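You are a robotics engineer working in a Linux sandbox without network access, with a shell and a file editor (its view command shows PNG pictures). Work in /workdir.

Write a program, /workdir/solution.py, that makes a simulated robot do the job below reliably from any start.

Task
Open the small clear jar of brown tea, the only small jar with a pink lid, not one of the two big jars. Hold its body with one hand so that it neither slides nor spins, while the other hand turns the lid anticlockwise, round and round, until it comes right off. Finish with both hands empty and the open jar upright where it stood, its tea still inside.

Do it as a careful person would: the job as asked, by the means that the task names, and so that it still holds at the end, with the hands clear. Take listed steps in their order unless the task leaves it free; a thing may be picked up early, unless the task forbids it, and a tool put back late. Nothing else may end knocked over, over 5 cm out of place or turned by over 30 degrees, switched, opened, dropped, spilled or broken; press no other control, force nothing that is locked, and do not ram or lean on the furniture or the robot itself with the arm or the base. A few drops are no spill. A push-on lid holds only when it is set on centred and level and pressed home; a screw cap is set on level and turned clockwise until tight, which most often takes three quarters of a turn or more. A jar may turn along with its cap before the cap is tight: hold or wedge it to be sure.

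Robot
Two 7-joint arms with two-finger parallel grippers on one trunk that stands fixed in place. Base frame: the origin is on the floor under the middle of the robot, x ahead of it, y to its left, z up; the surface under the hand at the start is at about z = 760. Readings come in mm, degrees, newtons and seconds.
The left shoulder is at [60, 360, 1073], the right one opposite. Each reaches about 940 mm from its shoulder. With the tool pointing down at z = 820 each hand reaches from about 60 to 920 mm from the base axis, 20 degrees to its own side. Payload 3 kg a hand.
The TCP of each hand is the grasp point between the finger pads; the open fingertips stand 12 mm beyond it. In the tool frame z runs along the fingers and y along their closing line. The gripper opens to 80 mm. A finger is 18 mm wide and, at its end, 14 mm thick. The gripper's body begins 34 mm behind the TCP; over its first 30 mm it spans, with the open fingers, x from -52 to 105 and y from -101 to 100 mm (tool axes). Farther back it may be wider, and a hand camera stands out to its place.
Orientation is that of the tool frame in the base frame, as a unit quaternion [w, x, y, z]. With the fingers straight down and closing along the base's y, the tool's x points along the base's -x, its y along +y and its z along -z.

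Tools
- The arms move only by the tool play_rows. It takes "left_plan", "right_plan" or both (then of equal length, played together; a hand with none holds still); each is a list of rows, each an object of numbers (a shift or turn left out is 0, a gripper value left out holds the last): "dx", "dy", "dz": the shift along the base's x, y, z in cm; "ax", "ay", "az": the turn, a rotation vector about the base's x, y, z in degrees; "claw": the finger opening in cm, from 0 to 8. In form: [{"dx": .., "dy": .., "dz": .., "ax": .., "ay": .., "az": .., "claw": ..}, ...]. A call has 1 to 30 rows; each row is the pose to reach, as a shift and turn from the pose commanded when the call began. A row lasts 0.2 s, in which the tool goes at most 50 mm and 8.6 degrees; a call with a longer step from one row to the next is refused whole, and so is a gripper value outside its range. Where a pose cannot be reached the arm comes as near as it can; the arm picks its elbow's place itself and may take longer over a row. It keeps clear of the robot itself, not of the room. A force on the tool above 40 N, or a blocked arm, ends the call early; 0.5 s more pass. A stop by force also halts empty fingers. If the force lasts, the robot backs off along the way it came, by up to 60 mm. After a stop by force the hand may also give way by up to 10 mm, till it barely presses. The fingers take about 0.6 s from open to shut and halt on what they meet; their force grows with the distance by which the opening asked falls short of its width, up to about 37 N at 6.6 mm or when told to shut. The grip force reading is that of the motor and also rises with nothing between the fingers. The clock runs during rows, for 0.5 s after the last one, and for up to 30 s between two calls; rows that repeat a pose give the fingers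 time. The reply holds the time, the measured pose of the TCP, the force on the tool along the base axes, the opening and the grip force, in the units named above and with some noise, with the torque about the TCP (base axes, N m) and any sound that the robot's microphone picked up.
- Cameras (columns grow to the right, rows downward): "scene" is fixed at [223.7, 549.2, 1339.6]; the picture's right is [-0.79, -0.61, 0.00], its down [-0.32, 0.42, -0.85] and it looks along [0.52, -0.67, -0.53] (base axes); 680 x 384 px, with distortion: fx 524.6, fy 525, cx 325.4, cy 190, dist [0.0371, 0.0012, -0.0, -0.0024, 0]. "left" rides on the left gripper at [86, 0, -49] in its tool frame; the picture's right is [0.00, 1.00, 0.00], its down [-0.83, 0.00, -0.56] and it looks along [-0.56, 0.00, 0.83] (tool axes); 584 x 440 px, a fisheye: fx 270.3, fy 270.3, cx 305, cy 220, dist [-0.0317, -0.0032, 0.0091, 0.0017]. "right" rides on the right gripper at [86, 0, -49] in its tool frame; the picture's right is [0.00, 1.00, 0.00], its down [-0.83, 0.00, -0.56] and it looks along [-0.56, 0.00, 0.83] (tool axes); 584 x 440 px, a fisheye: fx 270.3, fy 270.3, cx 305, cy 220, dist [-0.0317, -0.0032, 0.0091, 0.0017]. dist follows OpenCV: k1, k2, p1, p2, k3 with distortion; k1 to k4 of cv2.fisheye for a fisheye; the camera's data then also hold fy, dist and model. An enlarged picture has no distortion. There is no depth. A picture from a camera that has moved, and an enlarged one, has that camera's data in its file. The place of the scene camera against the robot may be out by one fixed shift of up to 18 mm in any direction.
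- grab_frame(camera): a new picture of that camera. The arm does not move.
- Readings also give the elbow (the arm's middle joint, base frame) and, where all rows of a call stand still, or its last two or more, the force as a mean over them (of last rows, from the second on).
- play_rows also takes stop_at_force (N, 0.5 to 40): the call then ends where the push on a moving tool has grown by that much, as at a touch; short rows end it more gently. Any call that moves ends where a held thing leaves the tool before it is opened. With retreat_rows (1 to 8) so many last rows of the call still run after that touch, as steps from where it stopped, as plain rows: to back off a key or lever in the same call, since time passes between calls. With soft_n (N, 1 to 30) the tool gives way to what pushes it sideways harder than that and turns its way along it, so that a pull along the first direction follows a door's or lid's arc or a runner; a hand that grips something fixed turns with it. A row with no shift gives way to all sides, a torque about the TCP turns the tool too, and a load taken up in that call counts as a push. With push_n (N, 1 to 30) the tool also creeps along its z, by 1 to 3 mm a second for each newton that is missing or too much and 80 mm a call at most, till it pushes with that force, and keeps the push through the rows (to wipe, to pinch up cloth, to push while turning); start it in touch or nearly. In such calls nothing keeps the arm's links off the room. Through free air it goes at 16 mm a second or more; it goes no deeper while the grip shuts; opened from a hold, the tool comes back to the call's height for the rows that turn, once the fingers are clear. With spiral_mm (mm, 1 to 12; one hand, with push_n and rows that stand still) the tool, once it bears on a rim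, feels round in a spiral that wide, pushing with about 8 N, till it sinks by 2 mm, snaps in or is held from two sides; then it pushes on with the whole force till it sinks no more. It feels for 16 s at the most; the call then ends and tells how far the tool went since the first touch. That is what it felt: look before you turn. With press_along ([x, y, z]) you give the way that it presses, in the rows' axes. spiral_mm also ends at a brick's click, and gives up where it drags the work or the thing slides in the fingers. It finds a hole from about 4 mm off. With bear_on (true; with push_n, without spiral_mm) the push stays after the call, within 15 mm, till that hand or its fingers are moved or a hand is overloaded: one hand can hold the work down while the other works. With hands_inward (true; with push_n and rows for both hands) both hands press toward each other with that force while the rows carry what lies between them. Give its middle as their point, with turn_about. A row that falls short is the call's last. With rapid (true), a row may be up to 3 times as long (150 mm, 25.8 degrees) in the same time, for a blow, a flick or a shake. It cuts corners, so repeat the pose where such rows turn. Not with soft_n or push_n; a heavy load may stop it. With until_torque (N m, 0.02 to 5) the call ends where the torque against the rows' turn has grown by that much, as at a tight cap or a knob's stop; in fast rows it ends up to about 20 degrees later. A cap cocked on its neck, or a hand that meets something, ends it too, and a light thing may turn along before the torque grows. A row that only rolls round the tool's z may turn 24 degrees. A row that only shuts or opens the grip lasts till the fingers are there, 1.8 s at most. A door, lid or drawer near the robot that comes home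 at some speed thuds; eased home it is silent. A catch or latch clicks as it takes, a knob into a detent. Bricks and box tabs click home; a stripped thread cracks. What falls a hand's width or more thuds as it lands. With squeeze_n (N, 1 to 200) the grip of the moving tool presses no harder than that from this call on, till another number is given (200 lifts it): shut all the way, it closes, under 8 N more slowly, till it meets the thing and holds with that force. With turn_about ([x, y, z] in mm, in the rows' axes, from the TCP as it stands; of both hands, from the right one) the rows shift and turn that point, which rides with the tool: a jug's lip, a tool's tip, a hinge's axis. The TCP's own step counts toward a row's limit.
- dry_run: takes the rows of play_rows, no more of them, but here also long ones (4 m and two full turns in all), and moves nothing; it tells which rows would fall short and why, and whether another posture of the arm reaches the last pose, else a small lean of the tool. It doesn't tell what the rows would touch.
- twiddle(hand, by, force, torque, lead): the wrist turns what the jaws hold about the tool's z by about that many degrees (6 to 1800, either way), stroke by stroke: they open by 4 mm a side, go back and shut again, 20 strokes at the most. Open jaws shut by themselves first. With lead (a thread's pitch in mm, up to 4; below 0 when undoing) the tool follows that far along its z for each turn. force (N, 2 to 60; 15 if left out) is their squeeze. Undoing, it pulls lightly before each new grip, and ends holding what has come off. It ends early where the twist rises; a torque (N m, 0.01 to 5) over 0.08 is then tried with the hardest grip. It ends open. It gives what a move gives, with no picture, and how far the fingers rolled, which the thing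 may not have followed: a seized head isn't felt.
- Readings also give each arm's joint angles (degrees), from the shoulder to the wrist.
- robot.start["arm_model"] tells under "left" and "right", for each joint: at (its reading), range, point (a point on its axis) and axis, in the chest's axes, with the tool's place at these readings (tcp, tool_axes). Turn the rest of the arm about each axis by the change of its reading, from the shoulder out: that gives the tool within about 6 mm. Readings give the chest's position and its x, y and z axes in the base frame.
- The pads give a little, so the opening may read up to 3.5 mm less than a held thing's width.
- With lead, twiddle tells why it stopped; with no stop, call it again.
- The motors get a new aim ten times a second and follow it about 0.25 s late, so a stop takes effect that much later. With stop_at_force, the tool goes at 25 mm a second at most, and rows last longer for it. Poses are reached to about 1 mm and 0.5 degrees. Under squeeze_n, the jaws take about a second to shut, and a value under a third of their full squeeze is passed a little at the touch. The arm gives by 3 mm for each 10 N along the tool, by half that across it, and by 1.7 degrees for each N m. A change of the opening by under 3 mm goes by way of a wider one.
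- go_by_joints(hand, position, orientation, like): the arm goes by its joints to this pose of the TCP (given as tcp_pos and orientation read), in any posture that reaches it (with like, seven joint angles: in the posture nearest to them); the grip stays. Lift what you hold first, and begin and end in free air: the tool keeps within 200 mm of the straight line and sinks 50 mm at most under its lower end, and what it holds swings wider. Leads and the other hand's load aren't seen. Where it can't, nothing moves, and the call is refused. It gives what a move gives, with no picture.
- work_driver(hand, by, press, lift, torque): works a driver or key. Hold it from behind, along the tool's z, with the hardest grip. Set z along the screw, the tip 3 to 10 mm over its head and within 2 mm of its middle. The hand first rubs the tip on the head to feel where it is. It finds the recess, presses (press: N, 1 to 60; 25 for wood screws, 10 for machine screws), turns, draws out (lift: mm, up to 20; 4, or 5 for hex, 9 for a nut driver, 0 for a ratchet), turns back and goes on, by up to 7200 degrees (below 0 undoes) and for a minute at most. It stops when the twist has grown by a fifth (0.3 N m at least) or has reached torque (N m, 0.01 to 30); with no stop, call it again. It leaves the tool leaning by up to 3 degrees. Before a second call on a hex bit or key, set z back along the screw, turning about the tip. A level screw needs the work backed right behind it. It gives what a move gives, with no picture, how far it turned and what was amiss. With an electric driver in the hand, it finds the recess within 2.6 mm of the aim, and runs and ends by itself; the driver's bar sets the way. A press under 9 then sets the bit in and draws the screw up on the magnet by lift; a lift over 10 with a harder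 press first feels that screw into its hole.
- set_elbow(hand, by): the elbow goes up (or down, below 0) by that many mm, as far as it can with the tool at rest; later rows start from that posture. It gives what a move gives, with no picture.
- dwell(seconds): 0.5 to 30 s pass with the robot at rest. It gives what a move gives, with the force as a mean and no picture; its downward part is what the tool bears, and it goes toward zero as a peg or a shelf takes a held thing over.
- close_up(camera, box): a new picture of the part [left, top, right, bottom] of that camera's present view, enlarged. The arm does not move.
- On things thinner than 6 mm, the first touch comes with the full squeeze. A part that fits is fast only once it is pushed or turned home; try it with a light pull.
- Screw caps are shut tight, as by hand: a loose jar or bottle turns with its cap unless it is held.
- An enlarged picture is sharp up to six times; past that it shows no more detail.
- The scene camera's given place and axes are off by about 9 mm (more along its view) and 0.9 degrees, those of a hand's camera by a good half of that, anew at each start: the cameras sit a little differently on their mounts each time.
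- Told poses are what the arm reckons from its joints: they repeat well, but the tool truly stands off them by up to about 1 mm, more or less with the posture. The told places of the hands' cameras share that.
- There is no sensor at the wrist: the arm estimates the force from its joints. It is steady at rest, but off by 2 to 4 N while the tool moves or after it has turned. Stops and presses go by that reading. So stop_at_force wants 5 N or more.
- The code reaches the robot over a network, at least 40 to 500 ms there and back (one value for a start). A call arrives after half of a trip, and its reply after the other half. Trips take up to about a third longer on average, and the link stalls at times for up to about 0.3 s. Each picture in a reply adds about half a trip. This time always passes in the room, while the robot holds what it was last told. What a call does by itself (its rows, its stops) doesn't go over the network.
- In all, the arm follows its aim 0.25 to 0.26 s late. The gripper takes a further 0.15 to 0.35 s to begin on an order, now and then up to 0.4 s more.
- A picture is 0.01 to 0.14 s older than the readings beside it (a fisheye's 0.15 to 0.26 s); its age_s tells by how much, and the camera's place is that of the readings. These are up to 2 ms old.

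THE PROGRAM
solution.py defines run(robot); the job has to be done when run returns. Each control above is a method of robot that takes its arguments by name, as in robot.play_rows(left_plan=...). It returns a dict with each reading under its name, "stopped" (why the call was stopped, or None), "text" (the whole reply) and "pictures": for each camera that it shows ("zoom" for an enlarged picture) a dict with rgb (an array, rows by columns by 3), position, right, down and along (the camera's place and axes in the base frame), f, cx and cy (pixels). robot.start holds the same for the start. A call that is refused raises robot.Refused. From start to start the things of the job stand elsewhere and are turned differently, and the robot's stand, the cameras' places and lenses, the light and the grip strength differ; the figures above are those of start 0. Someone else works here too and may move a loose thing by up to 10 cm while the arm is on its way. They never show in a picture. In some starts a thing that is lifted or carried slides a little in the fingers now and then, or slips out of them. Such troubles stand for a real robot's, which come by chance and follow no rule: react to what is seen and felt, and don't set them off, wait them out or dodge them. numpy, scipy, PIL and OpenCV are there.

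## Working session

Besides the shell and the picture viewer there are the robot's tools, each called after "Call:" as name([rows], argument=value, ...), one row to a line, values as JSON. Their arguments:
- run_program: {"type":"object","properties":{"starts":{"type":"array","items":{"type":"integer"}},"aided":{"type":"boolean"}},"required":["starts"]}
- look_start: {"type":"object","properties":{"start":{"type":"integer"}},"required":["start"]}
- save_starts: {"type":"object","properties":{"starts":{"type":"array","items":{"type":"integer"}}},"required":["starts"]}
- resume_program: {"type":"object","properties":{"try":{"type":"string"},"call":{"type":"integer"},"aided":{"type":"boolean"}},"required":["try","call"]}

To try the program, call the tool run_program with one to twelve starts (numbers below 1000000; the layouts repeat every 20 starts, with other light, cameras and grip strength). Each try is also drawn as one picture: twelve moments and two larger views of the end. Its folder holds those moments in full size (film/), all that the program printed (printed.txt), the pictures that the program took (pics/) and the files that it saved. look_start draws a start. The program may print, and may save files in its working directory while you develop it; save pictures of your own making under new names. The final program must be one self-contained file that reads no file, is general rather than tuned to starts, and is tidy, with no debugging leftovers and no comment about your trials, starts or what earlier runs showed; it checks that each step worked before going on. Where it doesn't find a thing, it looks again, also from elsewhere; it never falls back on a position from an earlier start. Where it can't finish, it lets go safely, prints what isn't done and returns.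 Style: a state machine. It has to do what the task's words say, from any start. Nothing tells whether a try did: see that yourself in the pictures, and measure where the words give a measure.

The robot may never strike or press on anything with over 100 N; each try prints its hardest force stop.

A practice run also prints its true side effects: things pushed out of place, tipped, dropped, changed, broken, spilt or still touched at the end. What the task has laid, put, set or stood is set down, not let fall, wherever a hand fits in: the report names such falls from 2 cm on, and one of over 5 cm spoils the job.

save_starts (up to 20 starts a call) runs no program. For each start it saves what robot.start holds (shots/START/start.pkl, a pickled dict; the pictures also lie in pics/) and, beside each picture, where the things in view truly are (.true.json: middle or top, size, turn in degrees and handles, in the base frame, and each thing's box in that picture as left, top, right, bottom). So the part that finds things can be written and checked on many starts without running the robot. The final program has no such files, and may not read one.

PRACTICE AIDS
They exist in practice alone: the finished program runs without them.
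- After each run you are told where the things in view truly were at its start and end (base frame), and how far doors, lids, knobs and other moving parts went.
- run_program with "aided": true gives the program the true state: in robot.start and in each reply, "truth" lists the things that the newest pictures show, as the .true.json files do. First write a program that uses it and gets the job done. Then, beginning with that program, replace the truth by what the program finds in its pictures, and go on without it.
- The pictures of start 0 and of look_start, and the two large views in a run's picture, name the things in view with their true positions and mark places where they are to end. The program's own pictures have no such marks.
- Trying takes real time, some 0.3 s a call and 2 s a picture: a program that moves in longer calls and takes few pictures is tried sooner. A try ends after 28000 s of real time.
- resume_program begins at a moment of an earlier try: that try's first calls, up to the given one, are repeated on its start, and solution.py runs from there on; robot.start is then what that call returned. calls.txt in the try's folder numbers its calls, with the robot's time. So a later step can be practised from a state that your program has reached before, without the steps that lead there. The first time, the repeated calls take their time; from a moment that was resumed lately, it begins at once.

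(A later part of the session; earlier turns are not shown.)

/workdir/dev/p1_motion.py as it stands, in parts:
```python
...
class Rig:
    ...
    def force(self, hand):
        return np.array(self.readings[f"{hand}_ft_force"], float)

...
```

```bash
cd /workdir/dev && cat build.sh && cat p0_head.py p1_motion.py
```

```text
#!/bin/bash
cd /workdir/dev
cat p0_head.py p1_motion.py p2_vision.py p3_plan.py p4_job.py "$@" > ../solution.py
python3 -m py_compile ../solution.py && awk 'length>100{print FILENAME": "FNR" long"}' p?_*.py; wc -l ../solution.py
"""Open the small tea jar with the pink lid.

One hand grips the body from the side. The other unscrews the lid from above in
short anticlockwise strokes and lays it on a free patch of the table. The jar is
only 4 mm narrower than the open jaws, so each hand camera is first calibrated
on the lid itself. Lengths are in mm and angles in degrees, in the base frame.
"""
import copy
from dataclasses import dataclass
from enum import Enum, auto
from typing import NamedTuple

import cv2
import numpy as np
from scipy import ndimage
from scipy.optimize import least_squares
from scipy.spatial.transform import Rotation

SIDE = {"left": 1, "right": -1}
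OTHER = {"left": "right", "right": "left"}
UP = np.array([0.0, 0.0, 1.0])

TABLE_Z = 760.0
JAR_RADIUS = 37.5           # of body and lid alike
JAR_HEIGHT = 107.0          # to the top of the shut lid
LID_HEIGHT = 14.5
LID_BEVEL = 1.5
THREAD_PITCH = 4.0
GRIPPED_WIDTH = 74.0        # what the opening reads on the body or the lid
OPEN_WIDTH = 80.0

# Heights of a TCP over the table.
HOLD_HEIGHT = 73.0
CARRY_HEIGHT = 150.0        # the lid in the fingers is clear of the jar's top
HOVER_HEIGHT = 185.0        # all of a hand is clear of the jar's top
SWING_HEIGHT = 290.0        # the same, however the hand turns
LOOK_HEIGHT = 360.0

HOLD_BACK = 7.5             # the holder's TCP stops short of the jar's axis, to spare its palm
HOLD_LEAN = 2.0             # leans the holder's camera away from the turning hand
STAND_OFF = 65.0            # where the holder comes down, behind the jar's axis
HALF_STROKE = 30.0          # more would bring the turning hand near the holder's camera
NOD = 5.0                   # of open fingers that are worked free
TEST_PULL = 3.0             # a few newtons while the thread holds
JAM_TORQUE = 1.2            # N m, more than a hand-tight lid needs
GUARD_FORCE = 12.0          # N, stops a hand that meets something unexpected
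TOUCH_FORCE = 7.0           # N, stops the carried lid at a touch
MAX_STROKES = 10            # before the lid is looked at again
MAX_TROUBLES = 8


class Trouble(Exception):
    """A step did not work."""


# ------------------------------------------------------------------ geometry

def unit(vectors):
    return vectors / (np.linalg.norm(vectors, axis=-1, keepdims=True) + 1e-12)


def skew(vector):
    x, y, z = vector
    return np.array([[0, -z, y], [z, 0, -x], [-y, x, 0]])


def turn(axis, degrees):
    cross, angle = skew(axis), np.radians(degrees)
    return np.eye(3) + np.sin(angle) * cross + (1 - np.cos(angle)) * cross @ cross


def turn_between(start, end):
    """Rotation vector, in degrees, that takes one set of axes to another."""
    return np.degrees(Rotation.from_matrix(end @ start.T).as_rotvec())


def pointing_down(camera_heading):
    """Tool axes with the fingers down and the camera standing out toward that heading."""
    return turn(UP, camera_heading) @ np.diag([1.0, -1.0, -1.0])


def pointing_level(heading):
    """Tool axes with the fingers toward that heading and the camera on top, leaning back."""
    return pointing_down(heading) @ turn([0, 1, 0], 90 + HOLD_LEAN)


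def above(point, height):
    """The point at that height over the table, straight above or below the given one."""
    return np.array([point[0], point[1], TABLE_Z + height])


def distance(point, other):
    """How far apart two points are, seen from above."""
    return np.linalg.norm(point[:2] - other[:2])


class Arm:
    """Kinematics of one arm, from the model that the robot reports."""

    def __init__(self, start, hand):
        model = start["arm_model"][hand]
        chest, origin = np.array(start["chest axes"]).T, np.array(start["chest position"])
        self.rest = np.array(model["at"])
        self.low, self.high = np.array(model["range"]).T
        self.points = np.array(model["point"]) @ chest.T + origin
        self.hinges = unit(np.array(model["axis"]) @ chest.T)
        self.tcp = chest @ model["tcp"] + origin
        self.tool = chest @ np.array(model["tool_axes"]).T

    def forward(self, angles):
        """TCP, tool axes, and a point on and the axis of each joint."""
        rotation, shift, points, hinges = np.eye(3), np.zeros(3), [], []
        for point, hinge, change in zip(self.points, self.hinges, angles - self.rest):
            points.append(rotation @ point + shift)
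            hinges.append(rotation @ hinge)
            step = turn(hinge, change)
            shift = shift + rotation @ (point - step @ point)
            rotation = rotation @ step
        return rotation @ self.tcp + shift, rotation @ self.tool, np.array(points), np.array(hinges)

    def solve(self, position, axes, seed):
        """Joint angles near the seed that reach the pose, or None."""
        angles = np.array(seed, float)
        middle, half = (self.high + self.low) / 2, (self.high - self.low) / 2
        for comfort in [0.3] * 30 + [0.0] * 8:
            tcp, tool, points, hinges = self.forward(angles)
            error = np.r_[(position - tcp) / 300, np.radians(turn_between(tool, axes))]
            jacobian = np.vstack([np.cross(hinges, tcp - points).T / 300, hinges.T])
            inverse = jacobian.T @ np.linalg.inv(jacobian @ jacobian.T + 1e-3 * np.eye(6))
            off_limits = -comfort * ((angles - middle) / half) ** 7
            step = inverse @ error + (np.eye(7) - inverse @ jacobian) @ off_limits
            step /= max(1.0, np.abs(step).max() / 0.3)
            angles = np.clip(angles + np.degrees(step), self.low, self.high)
        return angles if np.linalg.norm(error) < 3e-3 else None

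    def elbow_up(self, hand, position, axes):
        """The posture with the elbow up and the wrist above the tool, or None."""
        reach = position - 200 * axes[:, 2] - self.points[0]
        bearing = np.degrees(np.arctan2(reach[1], reach[0]))
        level = abs(axes[2, 2]) < 0.5
        facing = axes[:, 2] if level else axes[:, 0]
        inward = -SIDE[hand]
        twist = inward * (np.degrees(np.arctan2(facing[1], facing[0])) - bearing)
        if level:
            wrist = [100 * np.sign(np.sin(np.radians(twist))), 85, 0]
        else:
            wrist = [0, 55, 135 - (twist - 45) % 360]
        return self.solve(position, axes, [inward * bearing, 25, 0, 120] + wrist)

    def joint_margin(self, angles):
        return np.minimum(angles - self.low, self.high - angles).min()

    def skeleton(self, angles):
        """Points along the links, from the shoulder to the back of the wrist."""
        tcp, tool, points, _ = self.forward(angles)
        corners = np.vstack([points[1:5], tcp - 207 * tool[:, 2]])
        return np.vstack([np.linspace(a, b, 12) for a, b in zip(corners, corners[1:])])


# ------------------------------------------------------------------ moving

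class Rig:
    """The robot, with its latest readings and the pose last commanded for each hand."""

    def __init__(self, robot):
        self.robot = robot
        self.readings = dict(robot.start)
        self.arms = {hand: Arm(robot.start, hand) for hand in SIDE}
        self.aim = {hand: self.pose(hand) for hand in SIDE}

    def call(self, control, **arguments):
        try:
            reply = getattr(self.robot, control)(**arguments)
        except self.robot.Refused as refusal:
            raise Trouble(f"{control} was refused: {refusal}") from refusal
        self.readings.update(reply)
        return reply

    def pose(self, hand):
        quaternion = np.roll(self.readings[f"{hand}_orientation"], -1)
        return self.position(hand), Rotation.from_quat(quaternion).as_matrix()

    def position(self, hand):
        return np.array(self.readings[f"{hand}_tcp_pos"], float)

    def force(self, hand):
        return np.array(self.readings[f"{hand}_ft_force"], float)

    def opening(self, hand):
        return self.readings[f"{hand}_gripper_width"]

    def holds(self, hand):
        """Whether the jaws are shut on something as wide as the jar or its lid."""
        return abs(self.opening(hand) - GRIPPED_WIDTH) < 4

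    def is_level(self, hand):
        return abs(self.aim[hand][1][2, 2]) < 0.7

    def view(self, camera):
        return View(self.call("grab_frame", camera=camera)["pictures"][camera])

    def jaws(self, hand, opening):
        self.call("play_rows", **{f"{hand}_plan": [{"claw": opening / 10}] * 2})

    def try_move(self, hand, position, axes=None, step=30.0, roll=8.0, **options):
        """Go straight to the pose and settle. Returns None, or why the hand isn't there."""
        start, start_axes = self.aim[hand]
        axes = start_axes if axes is None else axes
        shift, rotation = position - start, turn_between(start_axes, axes)
        if np.allclose([shift, rotation], 0, atol=0.01):
            return None
        count = int(max(np.linalg.norm(shift) / step, np.linalg.norm(rotation) / roll)) + 1
        per_row = np.r_[shift / 10, rotation] / count
        while count:
            length = min(count, 28)
            count -= length
            rows = [dict(zip(("dx", "dy", "dz", "ax", "ay", "az"), (per_row * k).tolist()))
                    for k in [*range(1, length + 1), length]]
            stopped = self.call("play_rows", **{f"{hand}_plan": rows}, **options)["stopped"]
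            if stopped:
                break
        return self.arrived(hand, position, axes, stopped)

    def arrived(self, hand, position, axes, stopped):
        reached, reached_axes = self.pose(hand)
        if not stopped and (np.linalg.norm(reached - position) > 6
                            or np.linalg.norm(turn_between(reached_axes, axes)) > 6):
            stopped = "it fell short"
        self.aim[hand] = (reached, reached_axes) if stopped else (position, axes)
        return stopped

    def move(self, hand, position, axes=None, **options):
        stopped = self.try_move(hand, position, axes, **options)
        if stopped:
            raise Trouble(f"the {hand} hand did not arrive: {stopped}")

    def feel(self, hand, position, axes=None):
        """Move slowly, giving up at a touch."""
        self.move(hand, position, axes, stop_at_force=GUARD_FORCE)

    def rock(self, hand, position):
        """Move slowly, nodding about the closing line, which sheds what clings to a pad."""
        start, axes = self.aim[hand]
        nods = max(2, round(np.linalg.norm(position - start) / 7))
        for index, point in enumerate(np.linspace(start, position, 2 * nods + 1)):
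            self.move(hand, point, axes @ turn([0, -1, 0], NOD * (index % 2)), roll=2)

    def swing(self, hand, position, axes):
        """Go by the joints, high above the things, into the elbow-up posture."""
        angles = self.arms[hand].elbow_up(hand, position, axes)
        if angles is None:
            raise Trouble(f"the {hand} hand cannot reach {np.round(position)}")
        quaternion = np.roll(Rotation.from_matrix(axes).as_quat(), 1)
        reply = self.call("go_by_joints", hand=hand, position=position.tolist(),
                          orientation=quaternion.tolist(), like=angles.tolist())
        stopped = self.arrived(hand, position, axes, reply["stopped"])
        if stopped:
            raise Trouble(f"the {hand} hand did not arrive: {stopped}")
```

```bash
cd /workdir/dev && cat p4_job.py
```

```text
# ------------------------------------------------------------------ the job

class Eye:
    """A hand's camera. Its looks at the shut jar give both its mount and the lid's place."""

    def __init__(self, rig, hand):
        self.rig, self.hand = rig, hand
        self.mount = np.zeros(6)
        self.raw_shots, self.sightings, self.tools = [], [], []

    def raw_view(self):
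        view = self.rig.view(self.hand)
        self.raw_shots.append(Shot(view, *self.rig.pose(self.hand)))
        return view

    def shots(self):
        """The pictures so far, corrected for the mount."""
        return [Shot(view.corrected(*mount_error(self.mount, axes)), position, axes)
                for view, position, axes in self.raw_shots]

    def view(self):
        self.raw_view()
        return self.shots()[-1].view

    def note_lid(self, expected, tolerance):
        """Take one more sighting of the lid. Returns whether it is where it is expected."""
        view, tool = self.raw_view(), self.rig.pose(self.hand)[1]
        correction = mount_error(self.mount, tool)
        for sighting in sight_lids(view, JAR_HEIGHT, 35):
            top = robust_fit(lambda top: sighting.pixel_errors(top, *correction), sighting.top)
            if distance(top, expected) < tolerance:
                self.sightings.append(sighting)
                self.tools.append(tool)
                return True
        return False

    def lid_near(self, expected, tolerance):
        """The middle of the lid's top if it is seen near that point, else None."""
        sightings = sight_lids(self.view(), expected[2] - TABLE_Z, 20)
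        return next((s.top for s in sightings if distance(s.top, expected) < tolerance), None)

    def refit(self):
        """Update the mount from all sightings, and return the middle of the lid's top."""
        fit = fit_mount(self.sightings, self.tools)
        if fit is None:
            raise Trouble("the views of the jar disagree")
        self.mount, top = fit
        return top


class State(Enum):
    SURVEY = auto()
    CALIBRATE = auto()
    PLAN = auto()
    APPROACH = auto()
    HOLD = auto()
    REACH = auto()
    UNSCREW = auto()
    LIFT = auto()
    LAY = auto()
    FIND_LID = auto()
    RELEASE = auto()
    START_OVER = auto()
    WITHDRAW = auto()
    END = auto()


class Job:
    """The state machine. Each state's method checks its step and returns the next state."""

    def __init__(self, robot):
        self.rig = Rig(robot)
        self.eyes, self.jar, self.plan = {}, None, None
        self.earlier_plans = []
        self.view_before_hold = None
        self.done = dict.fromkeys(("lid taken off", "lid on the table", "open jar standing"), False)
        self.states = {
            # state: (its method, the state that follows when it meets trouble)
            State.SURVEY: (self.survey, State.START_OVER),
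            State.CALIBRATE: (self.calibrate, State.START_OVER),
            State.PLAN: (self.make_plan, State.START_OVER),
            State.APPROACH: (self.approach, State.START_OVER),
            State.HOLD: (self.hold, State.START_OVER),
            State.REACH: (self.reach, State.FIND_LID),
            State.UNSCREW: (self.unscrew, State.FIND_LID),
            State.LIFT: (self.lift, State.FIND_LID),
            State.LAY: (self.lay, State.FIND_LID),
            State.FIND_LID: (self.find_lid, State.FIND_LID),
            State.RELEASE: (self.release, State.RELEASE),
            State.START_OVER: (self.start_over, State.START_OVER),
            State.WITHDRAW: (self.withdraw, State.END),
        }

    def run(self):
        state, troubles = State.SURVEY, 0
        while state is not State.END:
            step, after_trouble = self.states[state]
            try:
                state = step()
            except Trouble as trouble:
                print(f"{state.name}: {trouble}")
                troubles += 1
                state = State.WITHDRAW if troubles == MAX_TROUBLES else after_trouble
        missing = [item for item, done in self.done.items() if not done]
        print(f"Not done: {', '.join(missing)}." if missing else f"Done: {', '.join(self.done)}.")

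    # -------------------------------------------------------------- finding the jar

    def survey(self):
        """Look down on the table with both hands, from further places if need be."""
        rig = self.rig
        self.eyes = {hand: Eye(rig, hand) for hand in SIDE}
        for hand in SIDE:
            rig.move(hand, above(rig.position(hand), LOOK_HEIGHT))
        views = []
        for ahead, aside in ((450, 240), (620, 240), (330, 330)):
            for hand in sorted(SIDE, key=lambda hand: SIDE[hand] * rig.position(hand)[1]):
                rig.move(hand, above((ahead, SIDE[hand] * aside), LOOK_HEIGHT), pointing_down(180))
            views += [eye.raw_view() for eye in self.eyes.values()]
            self.jar = agreed_jar(views)
            if self.jar is not None:
                return State.CALIBRATE
        raise Trouble("no small jar with a pink lid is in sight")

    def calibrate(self):
        """Show the lid to each hand's camera from several sides."""
        rig, tops = self.rig, []
        for hand in sorted(SIDE, key=lambda hand: -SIDE[hand] * self.jar[1]):
            self.park(OTHER[hand])
            back = (rig.arms[hand].points[0] - self.jar)[:2]
            bearing = np.degrees(np.arctan2(back[1], back[0]))
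            out_of_reach = max(0.0, np.linalg.norm(back) - 700)
            station = self.jar[:2] + out_of_reach * unit(back)
            for roll, height in ((0, 270), (85, 190), (-85, 190), (0, 150)):
                for nudge in (0, 25):
                    rig.move(hand, above(station, height + nudge + 0.6 * out_of_reach),
                             pointing_down(bearing + roll - np.copysign(nudge, roll)))
                    if self.eyes[hand].note_lid(self.jar, 35):
                        break
                else:
                    raise Trouble("the jar is not where it was last seen")
            tops.append(self.eyes[hand].refit())
        if distance(*tops) > 6:
            raise Trouble("the two hands saw the jar in different places")
        self.jar = np.mean(tops, axis=0)
        return State.PLAN

    def make_plan(self):
        table = TableMap([shot for eye in self.eyes.values() for shot in eye.shots()], self.jar)
        tried = [(plan.holder, plan.heading) for plan, jar in self.earlier_plans
                 if distance(jar, self.jar) < 15]
        self.plan = choose_plan(self.rig.arms, table, self.jar, tried)
        if self.plan is None:
            raise Trouble("there is no free way to get both hands on the jar")
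        self.earlier_plans.append((self.plan, self.jar))
        return State.APPROACH

    # -------------------------------------------------------------- holding the body

    def approach(self):
        """Come down behind the jar and slide the open fingers round it, looking at each stage."""
        rig, plan = self.rig, self.plan
        eye = self.eyes[plan.holder]

        def advance(back, height, tolerance):
            rig.feel(plan.holder, self.behind_jar(back, height))
            if not eye.note_lid(self.jar, tolerance):
                raise Trouble("the jar is not where it was last seen")
            self.jar = eye.refit()

        self.park(plan.turner)
        self.rise(plan.holder)
        rig.swing(plan.holder, self.behind_jar(STAND_OFF, SWING_HEIGHT),
                  pointing_level(plan.heading))
        advance(STAND_OFF, HOVER_HEIGHT, 8)
        advance(STAND_OFF, HOLD_HEIGHT, 5)
        self.view_before_hold = eye.shots()[-1].view
        advance(JAR_RADIUS + 5, HOLD_HEIGHT, 3)
        advance(HOLD_BACK, HOLD_HEIGHT, 3)
        return State.HOLD

    def hold(self):
        self.rig.jaws(self.plan.holder, 0)
        if not self.rig.holds(self.plan.holder):
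            raise Trouble("the jaws did not shut on the jar's body")
        return State.REACH

    # -------------------------------------------------------------- taking the lid off

    def reach(self):
        """Centre the other hand over the lid and lower its open fingers round it."""
        rig, plan, turner = self.rig, self.plan, self.plan.turner
        self.rise(turner)
        rig.swing(turner, above(self.jar, SWING_HEIGHT), pointing_down(plan.heading))
        for hand, roll in ((turner, 0), (turner, HALF_STROKE), (turner, -HALF_STROKE),
                           (plan.holder, 0)):
            rig.feel(turner, above(self.jar, CARRY_HEIGHT), pointing_down(plan.heading + roll))
            top = self.eyes[hand].lid_near(self.jar, 15)
            if top is not None:
                lid_height = max(top[2] - TABLE_Z, JAR_HEIGHT)
                rig.feel(turner, above(top, lid_height + 18), pointing_down(plan.heading))
                rig.feel(turner, above(top, lid_height + 1))
                return State.UNSCREW
        raise Trouble("no level lid is to be seen on the jar")

    def unscrew(self):
        """Turn stroke by stroke until the lid yields to a light pull."""
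        rig, plan, turner = self.rig, self.plan, self.plan.turner
        climb = UP * THREAD_PITCH * 2 * HALF_STROKE / 360
        for stroke in range(MAX_STROKES):
            grip_point = rig.aim[turner][0]
            rig.move(turner, grip_point, pointing_down(plan.heading - HALF_STROKE))
            rig.jaws(turner, 0)
            if not (rig.holds(turner) and rig.holds(plan.holder)):
                raise Trouble("the lid or the body is not in the grip")
            if stroke == 0 and self.lid_yields():
                return State.LIFT
            stopped = rig.try_move(turner, grip_point + climb,
                                   pointing_down(plan.heading + HALF_STROKE),
                                   roll=5, until_torque=JAM_TORQUE)
            if self.lid_yields():
                return State.LIFT
            if stopped:
                raise Trouble(f"the lid does not turn: {stopped}")
            rig.jaws(turner, OPEN_WIDTH)
        raise Trouble("the lid has not come free yet")

    def lid_yields(self):
        """Pull lightly: while the thread holds, both arms give and the hands stay together."""
        rig, plan = self.rig, self.plan

        def parting():
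            return rig.position(plan.turner)[2] - rig.position(plan.holder)[2]

        grip_point, before = rig.aim[plan.turner][0], parting()
        rig.move(plan.turner, grip_point + TEST_PULL * UP, step=1)
        if parting() - before > 0.6 * TEST_PULL:
            return True
        rig.move(plan.turner, grip_point)
        return False

    def lift(self):
        rig, turner = self.rig, self.plan.turner
        rig.move(turner, above(rig.aim[turner][0], CARRY_HEIGHT), step=2.5,
                 stop_at_force=TOUCH_FORCE)
        if not rig.holds(turner):
            raise Trouble("the lid has left the fingers")
        return State.LAY

    def lay(self):
        """Carry the lid round the holding hand and set it down where the table is bare."""
        rig, plan, turner = self.rig, self.plan, self.plan.turner

        def past_holder(point):
            frame = turn(UP, plan.heading)
            along, across, _ = (point - self.jar) @ frame
            corner = self.jar + frame @ [25, np.clip(across, -250, 250), 0]
            return point if along > 25 else above(corner, CARRY_HEIGHT)

        here = above(rig.aim[turner][0], CARRY_HEIGHT)
        there = above(plan.lid_spots.pop(0), CARRY_HEIGHT)
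        rig.move(turner, here, step=20)
        for point in (past_holder(here), past_holder(there), there):
            rig.move(turner, point, pointing_down(plan.heading), step=20)
        self.lower_to_touch(turner)
        if rig.position(turner)[2] > TABLE_Z + LID_HEIGHT + 12:
            raise Trouble("the lid met something above the table")
        self.let_go(turner)
        return State.FIND_LID

    def find_lid(self):
        """Go on according to where the lid is: in the hand, on the jar or on the table."""
        rig, plan, turner = self.rig, self.plan, self.plan.turner
        if self.carries_lid(turner) and plan.lid_spots:
            return State.LAY
        self.free(turner)
        if not rig.holds(plan.holder):
            return State.START_OVER
        if covered_by_lid(self.eyes[plan.holder].view(), above(self.jar, JAR_HEIGHT)):
            return State.REACH
        self.done["lid taken off"] = True
        for lookout in (rig.aim[turner][0], above(self.jar, SWING_HEIGHT)):
            rig.move(turner, lookout)
            if sight_lids(self.eyes[turner].view(), LID_HEIGHT, 20):
                self.done["lid on the table"] = True
                break
        return State.RELEASE

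    # -------------------------------------------------------------- letting go

    def release(self):
        """Leave the jar, and see that it stands as it did before it was held."""
        self.let_go(self.plan.holder)
        view = self.eyes[self.plan.holder].view()
        self.done["open jar standing"] = stands_as_before(self.view_before_hold, view, self.jar)
        return State.WITHDRAW

    def withdraw(self):
        for hand in sorted(SIDE, key=self.rig.is_level):
            self.free(hand)
        return State.END

    def start_over(self):
        for hand in sorted(SIDE, key=self.rig.is_level):
            self.free(hand)
            self.park(hand)
        return State.SURVEY

    # -------------------------------------------------------------- shared by the states

    def behind_jar(self, back, height):
        return above(self.jar - back * self.plan.ahead, height)

    def carries_lid(self, hand):
        rig = self.rig
        return (rig.holds(hand) and not rig.is_level(hand)
                and np.linalg.norm(rig.position(hand) - self.jar) > 20)

    def rise(self, hand):
        position = self.rig.aim[hand][0]
        if position[2] < TABLE_Z + SWING_HEIGHT:
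            self.rig.move(hand, above(position, SWING_HEIGHT), step=20)

    def park(self, hand):
        travel = self.rig.swing if self.rig.is_level(hand) else self.rig.move
        travel(hand, above((400, SIDE[hand] * 480), 340), pointing_down(180))

    def lower_to_touch(self, hand):
        spot = self.rig.aim[hand][0]
        for height, step in ((LID_HEIGHT + 15, 10), (LID_HEIGHT - 8, 1.5)):
            if self.rig.try_move(hand, above(spot, height), step=step, stop_at_force=TOUCH_FORCE):
                return
        raise Trouble("there is nothing under the lid")

    def let_go(self, hand):
        """Open the jaws, and draw the fingers off the jar or the lid if they are round it."""
        rig = self.rig
        position = rig.aim[hand][0]
        height = position[2] - TABLE_Z
        rig.jaws(hand, OPEN_WIDTH)
        if height > JAR_HEIGHT + 20:
            return
        if not rig.is_level(hand):
            self.leave_lid(hand)
        elif distance(position, self.jar) < STAND_OFF - 10:
            rig.rock(hand, self.behind_jar(STAND_OFF, height))

    def leave_lid(self, hand):
        """Raise the open fingers. Should the lid come along, put it back and rock it off."""
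        rig = self.rig
        spot = rig.aim[hand][0]
        for _ in range(4):
            rig.try_move(hand, spot + 45 * UP, step=3, stop_at_force=GUARD_FORCE)
            if not covered_by_lid(self.eyes[hand].view(), rig.position(hand)):
                return
            rig.try_move(hand, spot, step=3, stop_at_force=TOUCH_FORCE)
            rig.rock(hand, rig.aim[hand][0])
        raise Trouble("the lid clings to a finger")

    def free(self, hand):
        """Set down what the hand carries, let go and rise clear of everything."""
        if self.carries_lid(hand):
            self.lower_to_touch(hand)
        self.let_go(hand)
        self.rise(hand)


def run(robot):
    Job(robot).run()
```

```bash
cd /workdir/dev && cat p2_vision.py p3_plan.py
```

```text
# ------------------------------------------------------------------ seeing the jar

class View:
    """A picture with its camera's model and told place."""

    def __init__(self, picture):
        self.rgb = np.asarray(picture["rgb"], np.float32)
        self.origin = np.array(picture["position"], float)
        self.axes = np.array([picture[k] for k in ("right", "down", "along")], float).T
        self.focal = picture["f"]
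        self.matrix = np.array([[self.focal, 0, picture["cx"]],
                                [0, picture.get("fy", self.focal), picture["cy"]],
                                [0, 0, 1]], float)
        self.dist = np.array(picture.get("dist", np.zeros(4)), float)
        self.lens = cv2.fisheye if picture.get("model") == "fisheye" else cv2

    def corrected(self, shift, rotation):
        view = copy.copy(self)
        view.origin, view.axes = self.origin + shift, rotation @ self.axes
        return view

    def rays(self, pixels):
        pixels = np.array(pixels, float).reshape(-1, 1, 2)
        flat = self.lens.undistortPoints(pixels, self.matrix, self.dist)[:, 0]
        return unit(np.c_[flat, np.ones(len(flat))] @ self.axes.T)

    def project(self, points):
        """Pixels of the points; those behind the camera land outside the picture."""
        local = (np.reshape(points, (-1, 3)) - self.origin) @ self.axes
        zero = np.zeros(3)
        pixels = self.lens.projectPoints(local[:, None], zero, zero, self.matrix, self.dist)[0]
        return np.where(local[:, 2:] > 1, pixels[:, 0], -10.0)

    def colours(self, pixels):
        pixels = pixels.astype(np.float32)
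        return cv2.remap(self.rgb, pixels[..., 0], pixels[..., 1], cv2.INTER_LINEAR)


def pink_and_glare(view):
    """The pink pixels, judged with the greys made neutral, and the bleached ones."""
    rgb = cv2.GaussianBlur(view.rgb, (0, 0), 0.8)
    bright, dim = rgb.max(axis=2), rgb.min(axis=2)
    greys = np.vstack([rgb[(dim > 0.6 * bright) & (dim > 20) & (bright < 230)], np.ones(3)])
    red, green, blue = cv2.split(rgb / np.median(greys / greys[:, 1:2], axis=0))
    pink = (red - green > 8 + 0.10 * red) & (blue - green > 3 + 0.2 * (red - green))
    return pink & (red > 0.8 * blue), (rgb[..., 0] > 225) & (rgb[..., 2] > 205)


def pink_patches(view):
    """Contours of the pink regions, both without and with the glare that touches them."""
    pink, glare = pink_and_glare(view)
    patches = {}
    for allowed in (pink, pink | glare):
        mask = ndimage.binary_propagation(ndimage.binary_opening(pink), mask=allowed)
        mask = ndimage.binary_opening(mask, iterations=2).astype(np.uint8)
        for contour in cv2.findContours(mask, cv2.RETR_EXTERNAL, cv2.CHAIN_APPROX_NONE)[0]:
            if cv2.contourArea(contour) > 100:
                patches[cv2.convexHull(contour).tobytes()] = contour
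    return patches.values()


def outline(view, contour):
    """Sub-pixel edge points and outward normals round a patch's convex hull."""
    hull = cv2.convexHull(contour)[:, 0].astype(float)
    hull = np.vstack([hull, hull[:1]])
    length = np.r_[0, np.cumsum(np.linalg.norm(np.diff(hull, axis=0), axis=1))]
    stations = np.linspace(0, length[-1], 90, endpoint=False)
    points = np.stack([np.interp(stations, length, hull[:, k]) for k in (0, 1)], axis=1)
    normals = unit((np.roll(points, -2, 0) - np.roll(points, 2, 0))[:, ::-1] * [1, -1])
    normals *= np.sign(np.sum(normals * (points - points.mean(0))))

    offsets = np.arange(-5, 5.01, 0.25)
    profiles = view.colours(points[:, None] + offsets[:, None] * normals[:, None])
    slope = np.linalg.norm(ndimage.gaussian_filter1d(profiles, 2.5, axis=1, order=1), axis=2)
    peak = offsets[np.argmax(slope * np.exp(-(offsets / 3.5) ** 2), axis=1)]
    weight = slope ** 3 * (np.abs(offsets - peak[:, None]) <= 1.5) + 1e-9
    shift = weight @ offsets / weight.sum(axis=1)
    height, width = view.rgb.shape[:2]
    usable = (slope.max(axis=1) > 1) & np.all((points > 4) & (points < [width - 5, height - 5]), 1)
    return (points + shift[:, None] * normals)[usable], normals[usable], usable.mean()


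def miss_distance(origin, rays, top):
    """By how much each ray passes outside a level lid whose top is centred at `top`."""
    run = rays[:, :2] / np.maximum(-rays[:, 2:], 0.02)
    toward, to_top = top[:2] - origin[:2], origin[2] - top[2]
    nearest = run @ toward / (np.sum(run ** 2, axis=1) + 1e-9)
    drop = np.clip(nearest, to_top + LID_BEVEL, to_top + LID_HEIGHT)
    wall = np.linalg.norm(run * drop[:, None] - toward, axis=1)
    face = np.linalg.norm(run * to_top - toward, axis=1) + LID_BEVEL
    return np.minimum(wall, face) - JAR_RADIUS


class Sighting:
    """A pink patch, and where a level lid of the small jar's size would have that outline."""

    def __init__(self, view, contour):
        self.origin, self.focal = view.origin, view.focal
        points, normals, self.share = outline(view, contour)
        self.top, self.support = None, 0.0
        if self.share < 0.4:
            return
        self.rays, self.outer_rays = view.rays(points), view.rays(points + normals)
        middle = unit(self.rays.mean(axis=0))
        if middle[2] > -0.15:
            return
        spread = np.percentile(np.linalg.norm(self.rays - middle, axis=1), 90)
        guess = self.origin + middle * JAR_RADIUS / spread + UP * LID_HEIGHT / 2
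        self.top = robust_fit(self.pixel_errors, guess)
        self.support = self.confirmed(self.pixel_errors(self.top))

    def pixel_errors(self, top, shift=0.0, rotation=np.eye(3)):
        """Misfit of the outline, were the camera shifted and turned by so much."""
        origin = self.origin + shift
        miss = miss_distance(origin, self.rays @ rotation.T, top)
        per_pixel = np.abs(miss_distance(origin, self.outer_rays @ rotation.T, top) - miss)
        return miss / np.maximum(per_pixel, 0.5 * np.linalg.norm(top - origin) / self.focal)

    def confirmed(self, errors):
        """The share of the whole outline that fits."""
        return self.share * np.mean(np.abs(errors) < 1.3)


def robust_fit(errors, guess):
    for scale in (8.0, 2.0, 0.5):
        guess = least_squares(errors, guess, loss="cauchy", f_scale=scale, max_nfev=30).x
    return guess


def sight_lids(view, height, tolerance):
    """The lids in view whose apparent size puts their top at that height, best first."""
    sightings = [Sighting(view, contour) for contour in pink_patches(view)]
    fitting = [s for s in sightings
               if s.support > 0.45 and abs(s.top[2] - TABLE_Z - height) < tolerance]
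    return sorted(fitting, key=lambda s: -s.support)


def agreed_jar(views):
    """Where several views see the small jar's lid, or None.

    A big lid taken for a small one seems to be elsewhere from each viewpoint.
    """
    sightings = [s for view in views for s in sight_lids(view, JAR_HEIGHT, 35)]
    pairs = [(a.support + b.support, (a.top + b.top) / 2)
             for a in sightings for b in sightings
             if np.linalg.norm(a.origin - b.origin) > 200
             and np.linalg.norm((a.top - b.top)[:2]) < 35]
    return max(pairs, key=lambda pair: pair[0])[1] if pairs else None


def covered_by_lid(view, point):
    """Whether much of a level patch round the point looks pink."""
    grid = np.mgrid[-24:25:6, -24:25:6, 0:1].reshape(3, -1).T
    columns, rows = view.project(point + grid).T
    pink, _ = pink_and_glare(view)
    return ndimage.map_coordinates(pink, [rows, columns], order=0).mean() > 0.3


def stands_as_before(before, after, jar):
    """Whether two views from one place show the brown of the jar's tea at the same spot."""
    def brownness(view, size):
        red, _, blue = cv2.split(cv2.GaussianBlur(view.rgb, (0, 0), 3))
        foot = view.project(above(jar, 15))[0]
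        return cv2.getRectSubPix((red - blue) / (red + blue + 20), size, tuple(foot))

    return cv2.matchTemplate(brownness(after, (152, 96)), brownness(before, (116, 64)),
                             cv2.TM_CCOEFF_NORMED).max() > 0.8


def mount_error(mount, tool):
    """A camera's shift and turn on its hand (six numbers, tool axes), in base axes."""
    return tool @ mount[:3], Rotation.from_rotvec(tool @ np.radians(mount[3:])).as_matrix()


def fit_mount(sightings, tools):
    """The mount error and lid top that explain all sightings, or None if they disagree."""
    def outline_errors(unknowns):
        top, mount, swell = unknowns[:3], unknowns[3:9], unknowns[9]
        return [sighting.pixel_errors(top, *mount_error(mount, tool)) - swell
                for sighting, tool in zip(sightings, tools)]

    def errors(unknowns):
        expected = np.r_[TABLE_Z + JAR_HEIGHT, np.zeros(7)]
        spread = np.array([1.0, 6.0, 6.0, 6.0, 0.4, 0.4, 0.4, 0.3])
        # Repeated and scaled down, the priors stay clear of the loss's outlier range.
        priors = np.tile((unknowns[2:] - expected) / spread / 10, 100)
        return np.concatenate([*outline_errors(unknowns), priors])

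    top = np.mean([sighting.top for sighting in sightings], axis=0)
    unknowns = robust_fit(errors, np.r_[top, np.zeros(7)])
    if all(sighting.confirmed(misfit) > 0.6 * sighting.support
           for sighting, misfit in zip(sightings, outline_errors(unknowns))):
        return unknowns[3:9], unknowns[:3]
    return None


# ------------------------------------------------------------------ seeing what is in the way

class Shot(NamedTuple):
    """A hand camera's view, with the pose of its hand."""

    view: View
    position: np.ndarray
    axes: np.ndarray


class TableMap:
    """Where the table begins and how high things stand on it, carved from hand views.

    Things differ from the dark table by being coloured or pale. Glare is pale too,
    but lies elsewhere in each view.
    """

    CELL = 5.0
    CORNER = np.array([150.0, -720.0])
    SHAPE = (180, 289)
    LEVELS = np.arange(0.0, 121.0, CELL)

    def __init__(self, shots, jar):
        self.xy = self.CORNER + self.CELL * np.stack(np.indices(self.SHAPE), axis=-1)
        self.origins = [shot.view.origin for shot in shots]
        self.visible, coloured, pale = map(np.array, zip(*(self.lay_flat(*s) for s in shots)))
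        self.inland = self.beyond_edge(coloured.sum(0) / np.maximum(self.visible.sum(0), 1))
        table = self.inland > 15
        self.visible &= table
        mapped = table & (np.linalg.norm(self.xy - jar[:2], axis=2) > JAR_RADIUS + 20)
        self.height = np.maximum(self.heights(coloured, mapped), self.heights(pale, mapped))
        self.height[mapped & (self.visible.sum(axis=0) < 2)] = self.LEVELS[-1]
        # A gap above a thing is surer than one beside it, so it counts threefold.
        air = (self.LEVELS > self.height[..., None]) | (self.height[..., None] == 0)
        self.room = ndimage.distance_transform_edt(air, self.CELL * np.array([1, 1, 3]))
        self.room -= np.maximum(self.height[..., None] - self.LEVELS, 0)

    def lay_flat(self, view, position, axes):
        """Which cells of the table plane a view sees, and sees coloured or pale."""
        points = np.dstack([self.xy, np.full(self.SHAPE, TABLE_Z)])
        pixels = view.project(points).reshape(*self.SHAPE, 2)
        rays = unit(points - view.origin)
        visible = np.all((pixels > 2) & (pixels < np.array(view.rgb.shape[1::-1]) - 3), axis=2)
        visible &= (rays @ view.axes[:, 2] > 0.5) & (rays[..., 2] < -0.35)
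        eye, rays = (view.origin - position) @ axes, rays @ axes
        at_fingers = eye + rays * eye[0] / np.maximum(-rays[..., :1], 1e-3)
        across, along = np.abs(at_fingers[..., 1]), at_fingers[..., 2]
        visible &= (along > -22) & ~((along < 26) & (across > 28) & (across < 80))

        colours = view.colours(pixels)
        colours /= np.median(colours[visible], axis=0) + 1
        bright, dim = colours.max(axis=2), colours.min(axis=2)
        coloured = (bright - dim > 0.35 * bright + 0.1) & (colours[..., 2] < 0.85 * bright)
        surround = cv2.medianBlur(np.clip(40 * dim, 0, 255).astype(np.uint8), 31) / 40
        pale = (dim > 1.4 * surround + 0.3) & ~coloured
        return visible, visible & coloured, visible & ndimage.binary_closing(pale, iterations=2)

    def beyond_edge(self, coloured_share):
        """Each cell's distance from the near edge, the line where the coloured floor ends."""
        seen, best = self.visible.any(axis=0), None
        for angle in np.radians(np.arange(-20, 20.1, 1)):
            depth = self.xy @ [np.cos(angle), np.sin(angle)]
            bins = np.arange(self.CORNER[0], 600, self.CELL)
            amount = np.histogram(depth[seen], bins, weights=coloured_share[seen])[0]
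            fall = np.convolve(amount, [-1] * 5 + [1] * 5, "valid")
            if best is None or fall.max() > best[0]:
                best = fall.max(), depth - bins[np.argmax(fall) + 5]
        return best[1]

    def heights(self, marks, mapped):
        """Top of the things whose cells most views see marked.

        Views from above leave a false cone over a thing. It is cut off at twice the
        height where the thing is widest.
        """
        solid = np.zeros((*self.SHAPE, len(self.LEVELS)), bool)
        for index, level in enumerate(self.LEVELS):
            seen, marked = np.zeros(self.SHAPE), np.zeros(self.SHAPE)
            for origin, visible, mark in zip(self.origins, self.visible, marks):
                stretch = (origin[2] - TABLE_Z) / (origin[2] - TABLE_Z - level)
                behind = origin[:2] + (self.xy - origin[:2]) * stretch
                verdict = self.lookup(visible * (1 + mark), behind)
                seen += verdict > 0
                marked += verdict > 1
            solid[..., index] = mapped & (marked >= 0.5 * seen + 1)
        height = np.zeros(self.SHAPE)
        labels, _ = ndimage.label(solid, np.ones((3, 3, 3)))
        for label, box in enumerate(ndimage.find_objects(labels), 1):
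            thing, levels = labels[box] == label, self.LEVELS[box[2]]
            areas = thing.sum(axis=(0, 1)) * self.CELL ** 2
            if areas.max() > 300:
                widest = np.average(levels, weights=(areas / areas.max()) ** 8)
                tops = (thing * (levels <= 2 * widest) * np.maximum(levels, self.CELL)).max(axis=2)
                height[box[:2]] = np.maximum(height[box[:2]], tops)
        return height

    def lookup(self, grid, points, mode="constant"):
        index = np.moveaxis((points[..., :2] - self.CORNER) / self.CELL, -1, 0)
        return ndimage.map_coordinates(grid, index, order=0, mode=mode)

    def clearance(self, centres, heading, parts):
        """For each centre, how far the parts round it stay from things; below 0 if they meet."""
        least = np.full(len(centres), np.inf)
        for back, front, half_width, underside in parts:
            patch = np.mgrid[back:front:13j, -half_width:half_width:13j].reshape(2, -1).T
            points = centres[:, None, :2] + patch @ turn(UP, heading)[:2, :2].T
            room = self.lookup(self.room[..., round(underside / self.CELL)], points, "nearest")
            least = np.minimum(least, room.min(axis=1))
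        return least


# ------------------------------------------------------------------ planning

# Outlines as (back, front, half width, height of the underside over the table).
# The holding hand, from the jar's middle, with its way in: body, box under it, wrist, links.
HOLDER_PARTS = ((-190, -41, 101, 42), (-150, -52, 18, 18), (-355, -133, 25, 20),
                (-355, -133, 45, 30), (-330, -160, 110, 60))
# The hand that lays the lid down, from the lid's middle: lid and fingers, body, camera.
LAYER_PARTS = ((-40, 40, 66, 6), (-52, 32, 101, 45), (32, 105, 14, 52))


@dataclass
class Plan:
    holder: str
    heading: float          # of the holder's fingers, and of the turner's camera mid-stroke
    lid_spots: list         # best first

    @property
    def turner(self):
        return OTHER[self.holder]

    @property
    def ahead(self):
        return turn(UP, self.heading)[:, 0]


def shortfall(value, least, ample):
    """A cost: 0 at an ample value, 1 at the least that will do, infinite below that."""
    return np.where(value < least, np.inf, np.clip((ample - value) / (ample - least), 0, 1) ** 2)


def gap_between(skeleton, other):
    return np.linalg.norm(skeleton[:, None] - other, axis=2).min()


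def posture_cost(arms, jar, holder, heading):
    """How cramped the two arms are at the jar, and the holding arm's skeleton there."""
    turner, ahead = OTHER[holder], turn(UP, heading)[:, 0]
    poses = [(holder, above(jar - back * ahead, height), pointing_level(heading))
             for back, height in ((HOLD_BACK, HOLD_HEIGHT), (STAND_OFF, SWING_HEIGHT))]
    poses += [(turner, above(jar, height), pointing_down(heading + roll))
              for roll, height in ((-HALF_STROKE, HOVER_HEIGHT), (HALF_STROKE, JAR_HEIGHT))]
    margins, skeletons = [], []
    for hand, position, axes in poses:
        angles = arms[hand].elbow_up(hand, position, axes)
        if angles is None:
            return np.inf, None
        if not skeletons:
            wrist_rise = arms[hand].forward(angles)[2][4, 2] - position[2]
        margins.append(arms[hand].joint_margin(angles))
        skeletons.append(arms[hand].skeleton(angles))
    cost = (shortfall(min(margins), 10, 35) + shortfall(wrist_rise, 55, 75)
            + shortfall(gap_between(skeletons[0], skeletons[-1]), 170, 240))
    return cost, skeletons[0]


def choose_lid_spots(arms, table, jar, holder, heading, holder_skeleton):
    """A few bare patches near the jar and clear of the holding hand, and the best one's cost."""
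    offsets = np.mgrid[-315:301:15, -480:481:15].reshape(2, -1).T
    spots = jar[:2] + offsets @ turn(UP, heading)[:2, :2].T
    room = table.clearance(spots, heading, LAYER_PARTS)
    for back, front, half_width, _ in LAYER_PARTS:
        for other in (*HOLDER_PARTS, (-41, JAR_RADIUS, 66)):
            along = np.maximum(offsets[:, 0] + back - other[1], other[0] - offsets[:, 0] - front)
            across = np.abs(offsets[:, 1]) - half_width - other[2]
            room = np.minimum(room, np.hypot(np.maximum(along, 0), np.maximum(across, 0)))
    turner = OTHER[holder]
    reach = np.linalg.norm(spots - arms[turner].points[0, :2], axis=1)
    costs = (3 * shortfall(room, 15, 60) + shortfall(table.lookup(table.inland, spots), 55, 110)
             + shortfall(800 - reach, 20, 80) + np.linalg.norm(offsets, axis=1) / 600)
    chosen, least = [], np.inf
    while len(chosen) < 3 and np.isfinite(costs.min()):
        cost, spot = costs.min(), spots[np.argmin(costs)]
        angles = arms[turner].elbow_up(turner, above(spot, 0), pointing_down(heading))
        reachable = (angles is not None and arms[turner].joint_margin(angles) > 10
                     and gap_between(arms[turner].skeleton(angles), holder_skeleton) > 220)
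        if reachable:
            chosen.append(above(spot, 0))
            least = min(least, cost)
        costs[np.linalg.norm(spots - spot, axis=1) < (60 if reachable else 25)] = np.inf
    return chosen, least


def choose_plan(arms, table, jar, tried):
    """Which hand holds the jar, from which side, and where the lid goes; None if no way is free.

    Ways like those already tried, given as (hand, heading), are less welcome.
    """
    options = []
    for holder, side in SIDE.items():
        for heading in side * np.arange(-110.0, 51.0, 10.0):
            room = table.clearance(jar[None], heading, HOLDER_PARTS)[0]
            cost = 8 * shortfall(room, -15, 45) + abs(heading) / 200
            cost += sum(hand == holder and abs(old - heading) < 25 for hand, old in tried)
            if np.isfinite(cost):
                options.append((cost, holder, heading))
    best, least = None, np.inf
    for cost, holder, heading in sorted(options):
        if cost >= least:
            break
        cramp, skeleton = posture_cost(arms, jar, holder, heading)
        if cost + cramp < least:
            spots, spot_cost = choose_lid_spots(arms, table, jar, holder, heading, skeleton)
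            if cost + cramp + spot_cost < least:
                best, least = Plan(holder, heading, spots), cost + cramp + spot_cost
    return best
```

```bash
cd /workdir/dev && python3 - <<'E'
s=open('p1_motion.py').read()
old='''    def force(self, hand):
        return np.array(self.readings[f"{hand}_ft_force"], float)

'''
assert old in s
open('p1_motion.py','w').write(s.replace(old,''))
E
grep -n "\.force(" p?_*.py; ./build.sh; python3 -m pyflakes ../solution.py 2>&1 | head; tail -5 ../solution.py
```

```text
1040 ../solution.py
python3.13: No module named pyflakes
        self.rise(hand)


def run(robot):
    Job(robot).run()
```

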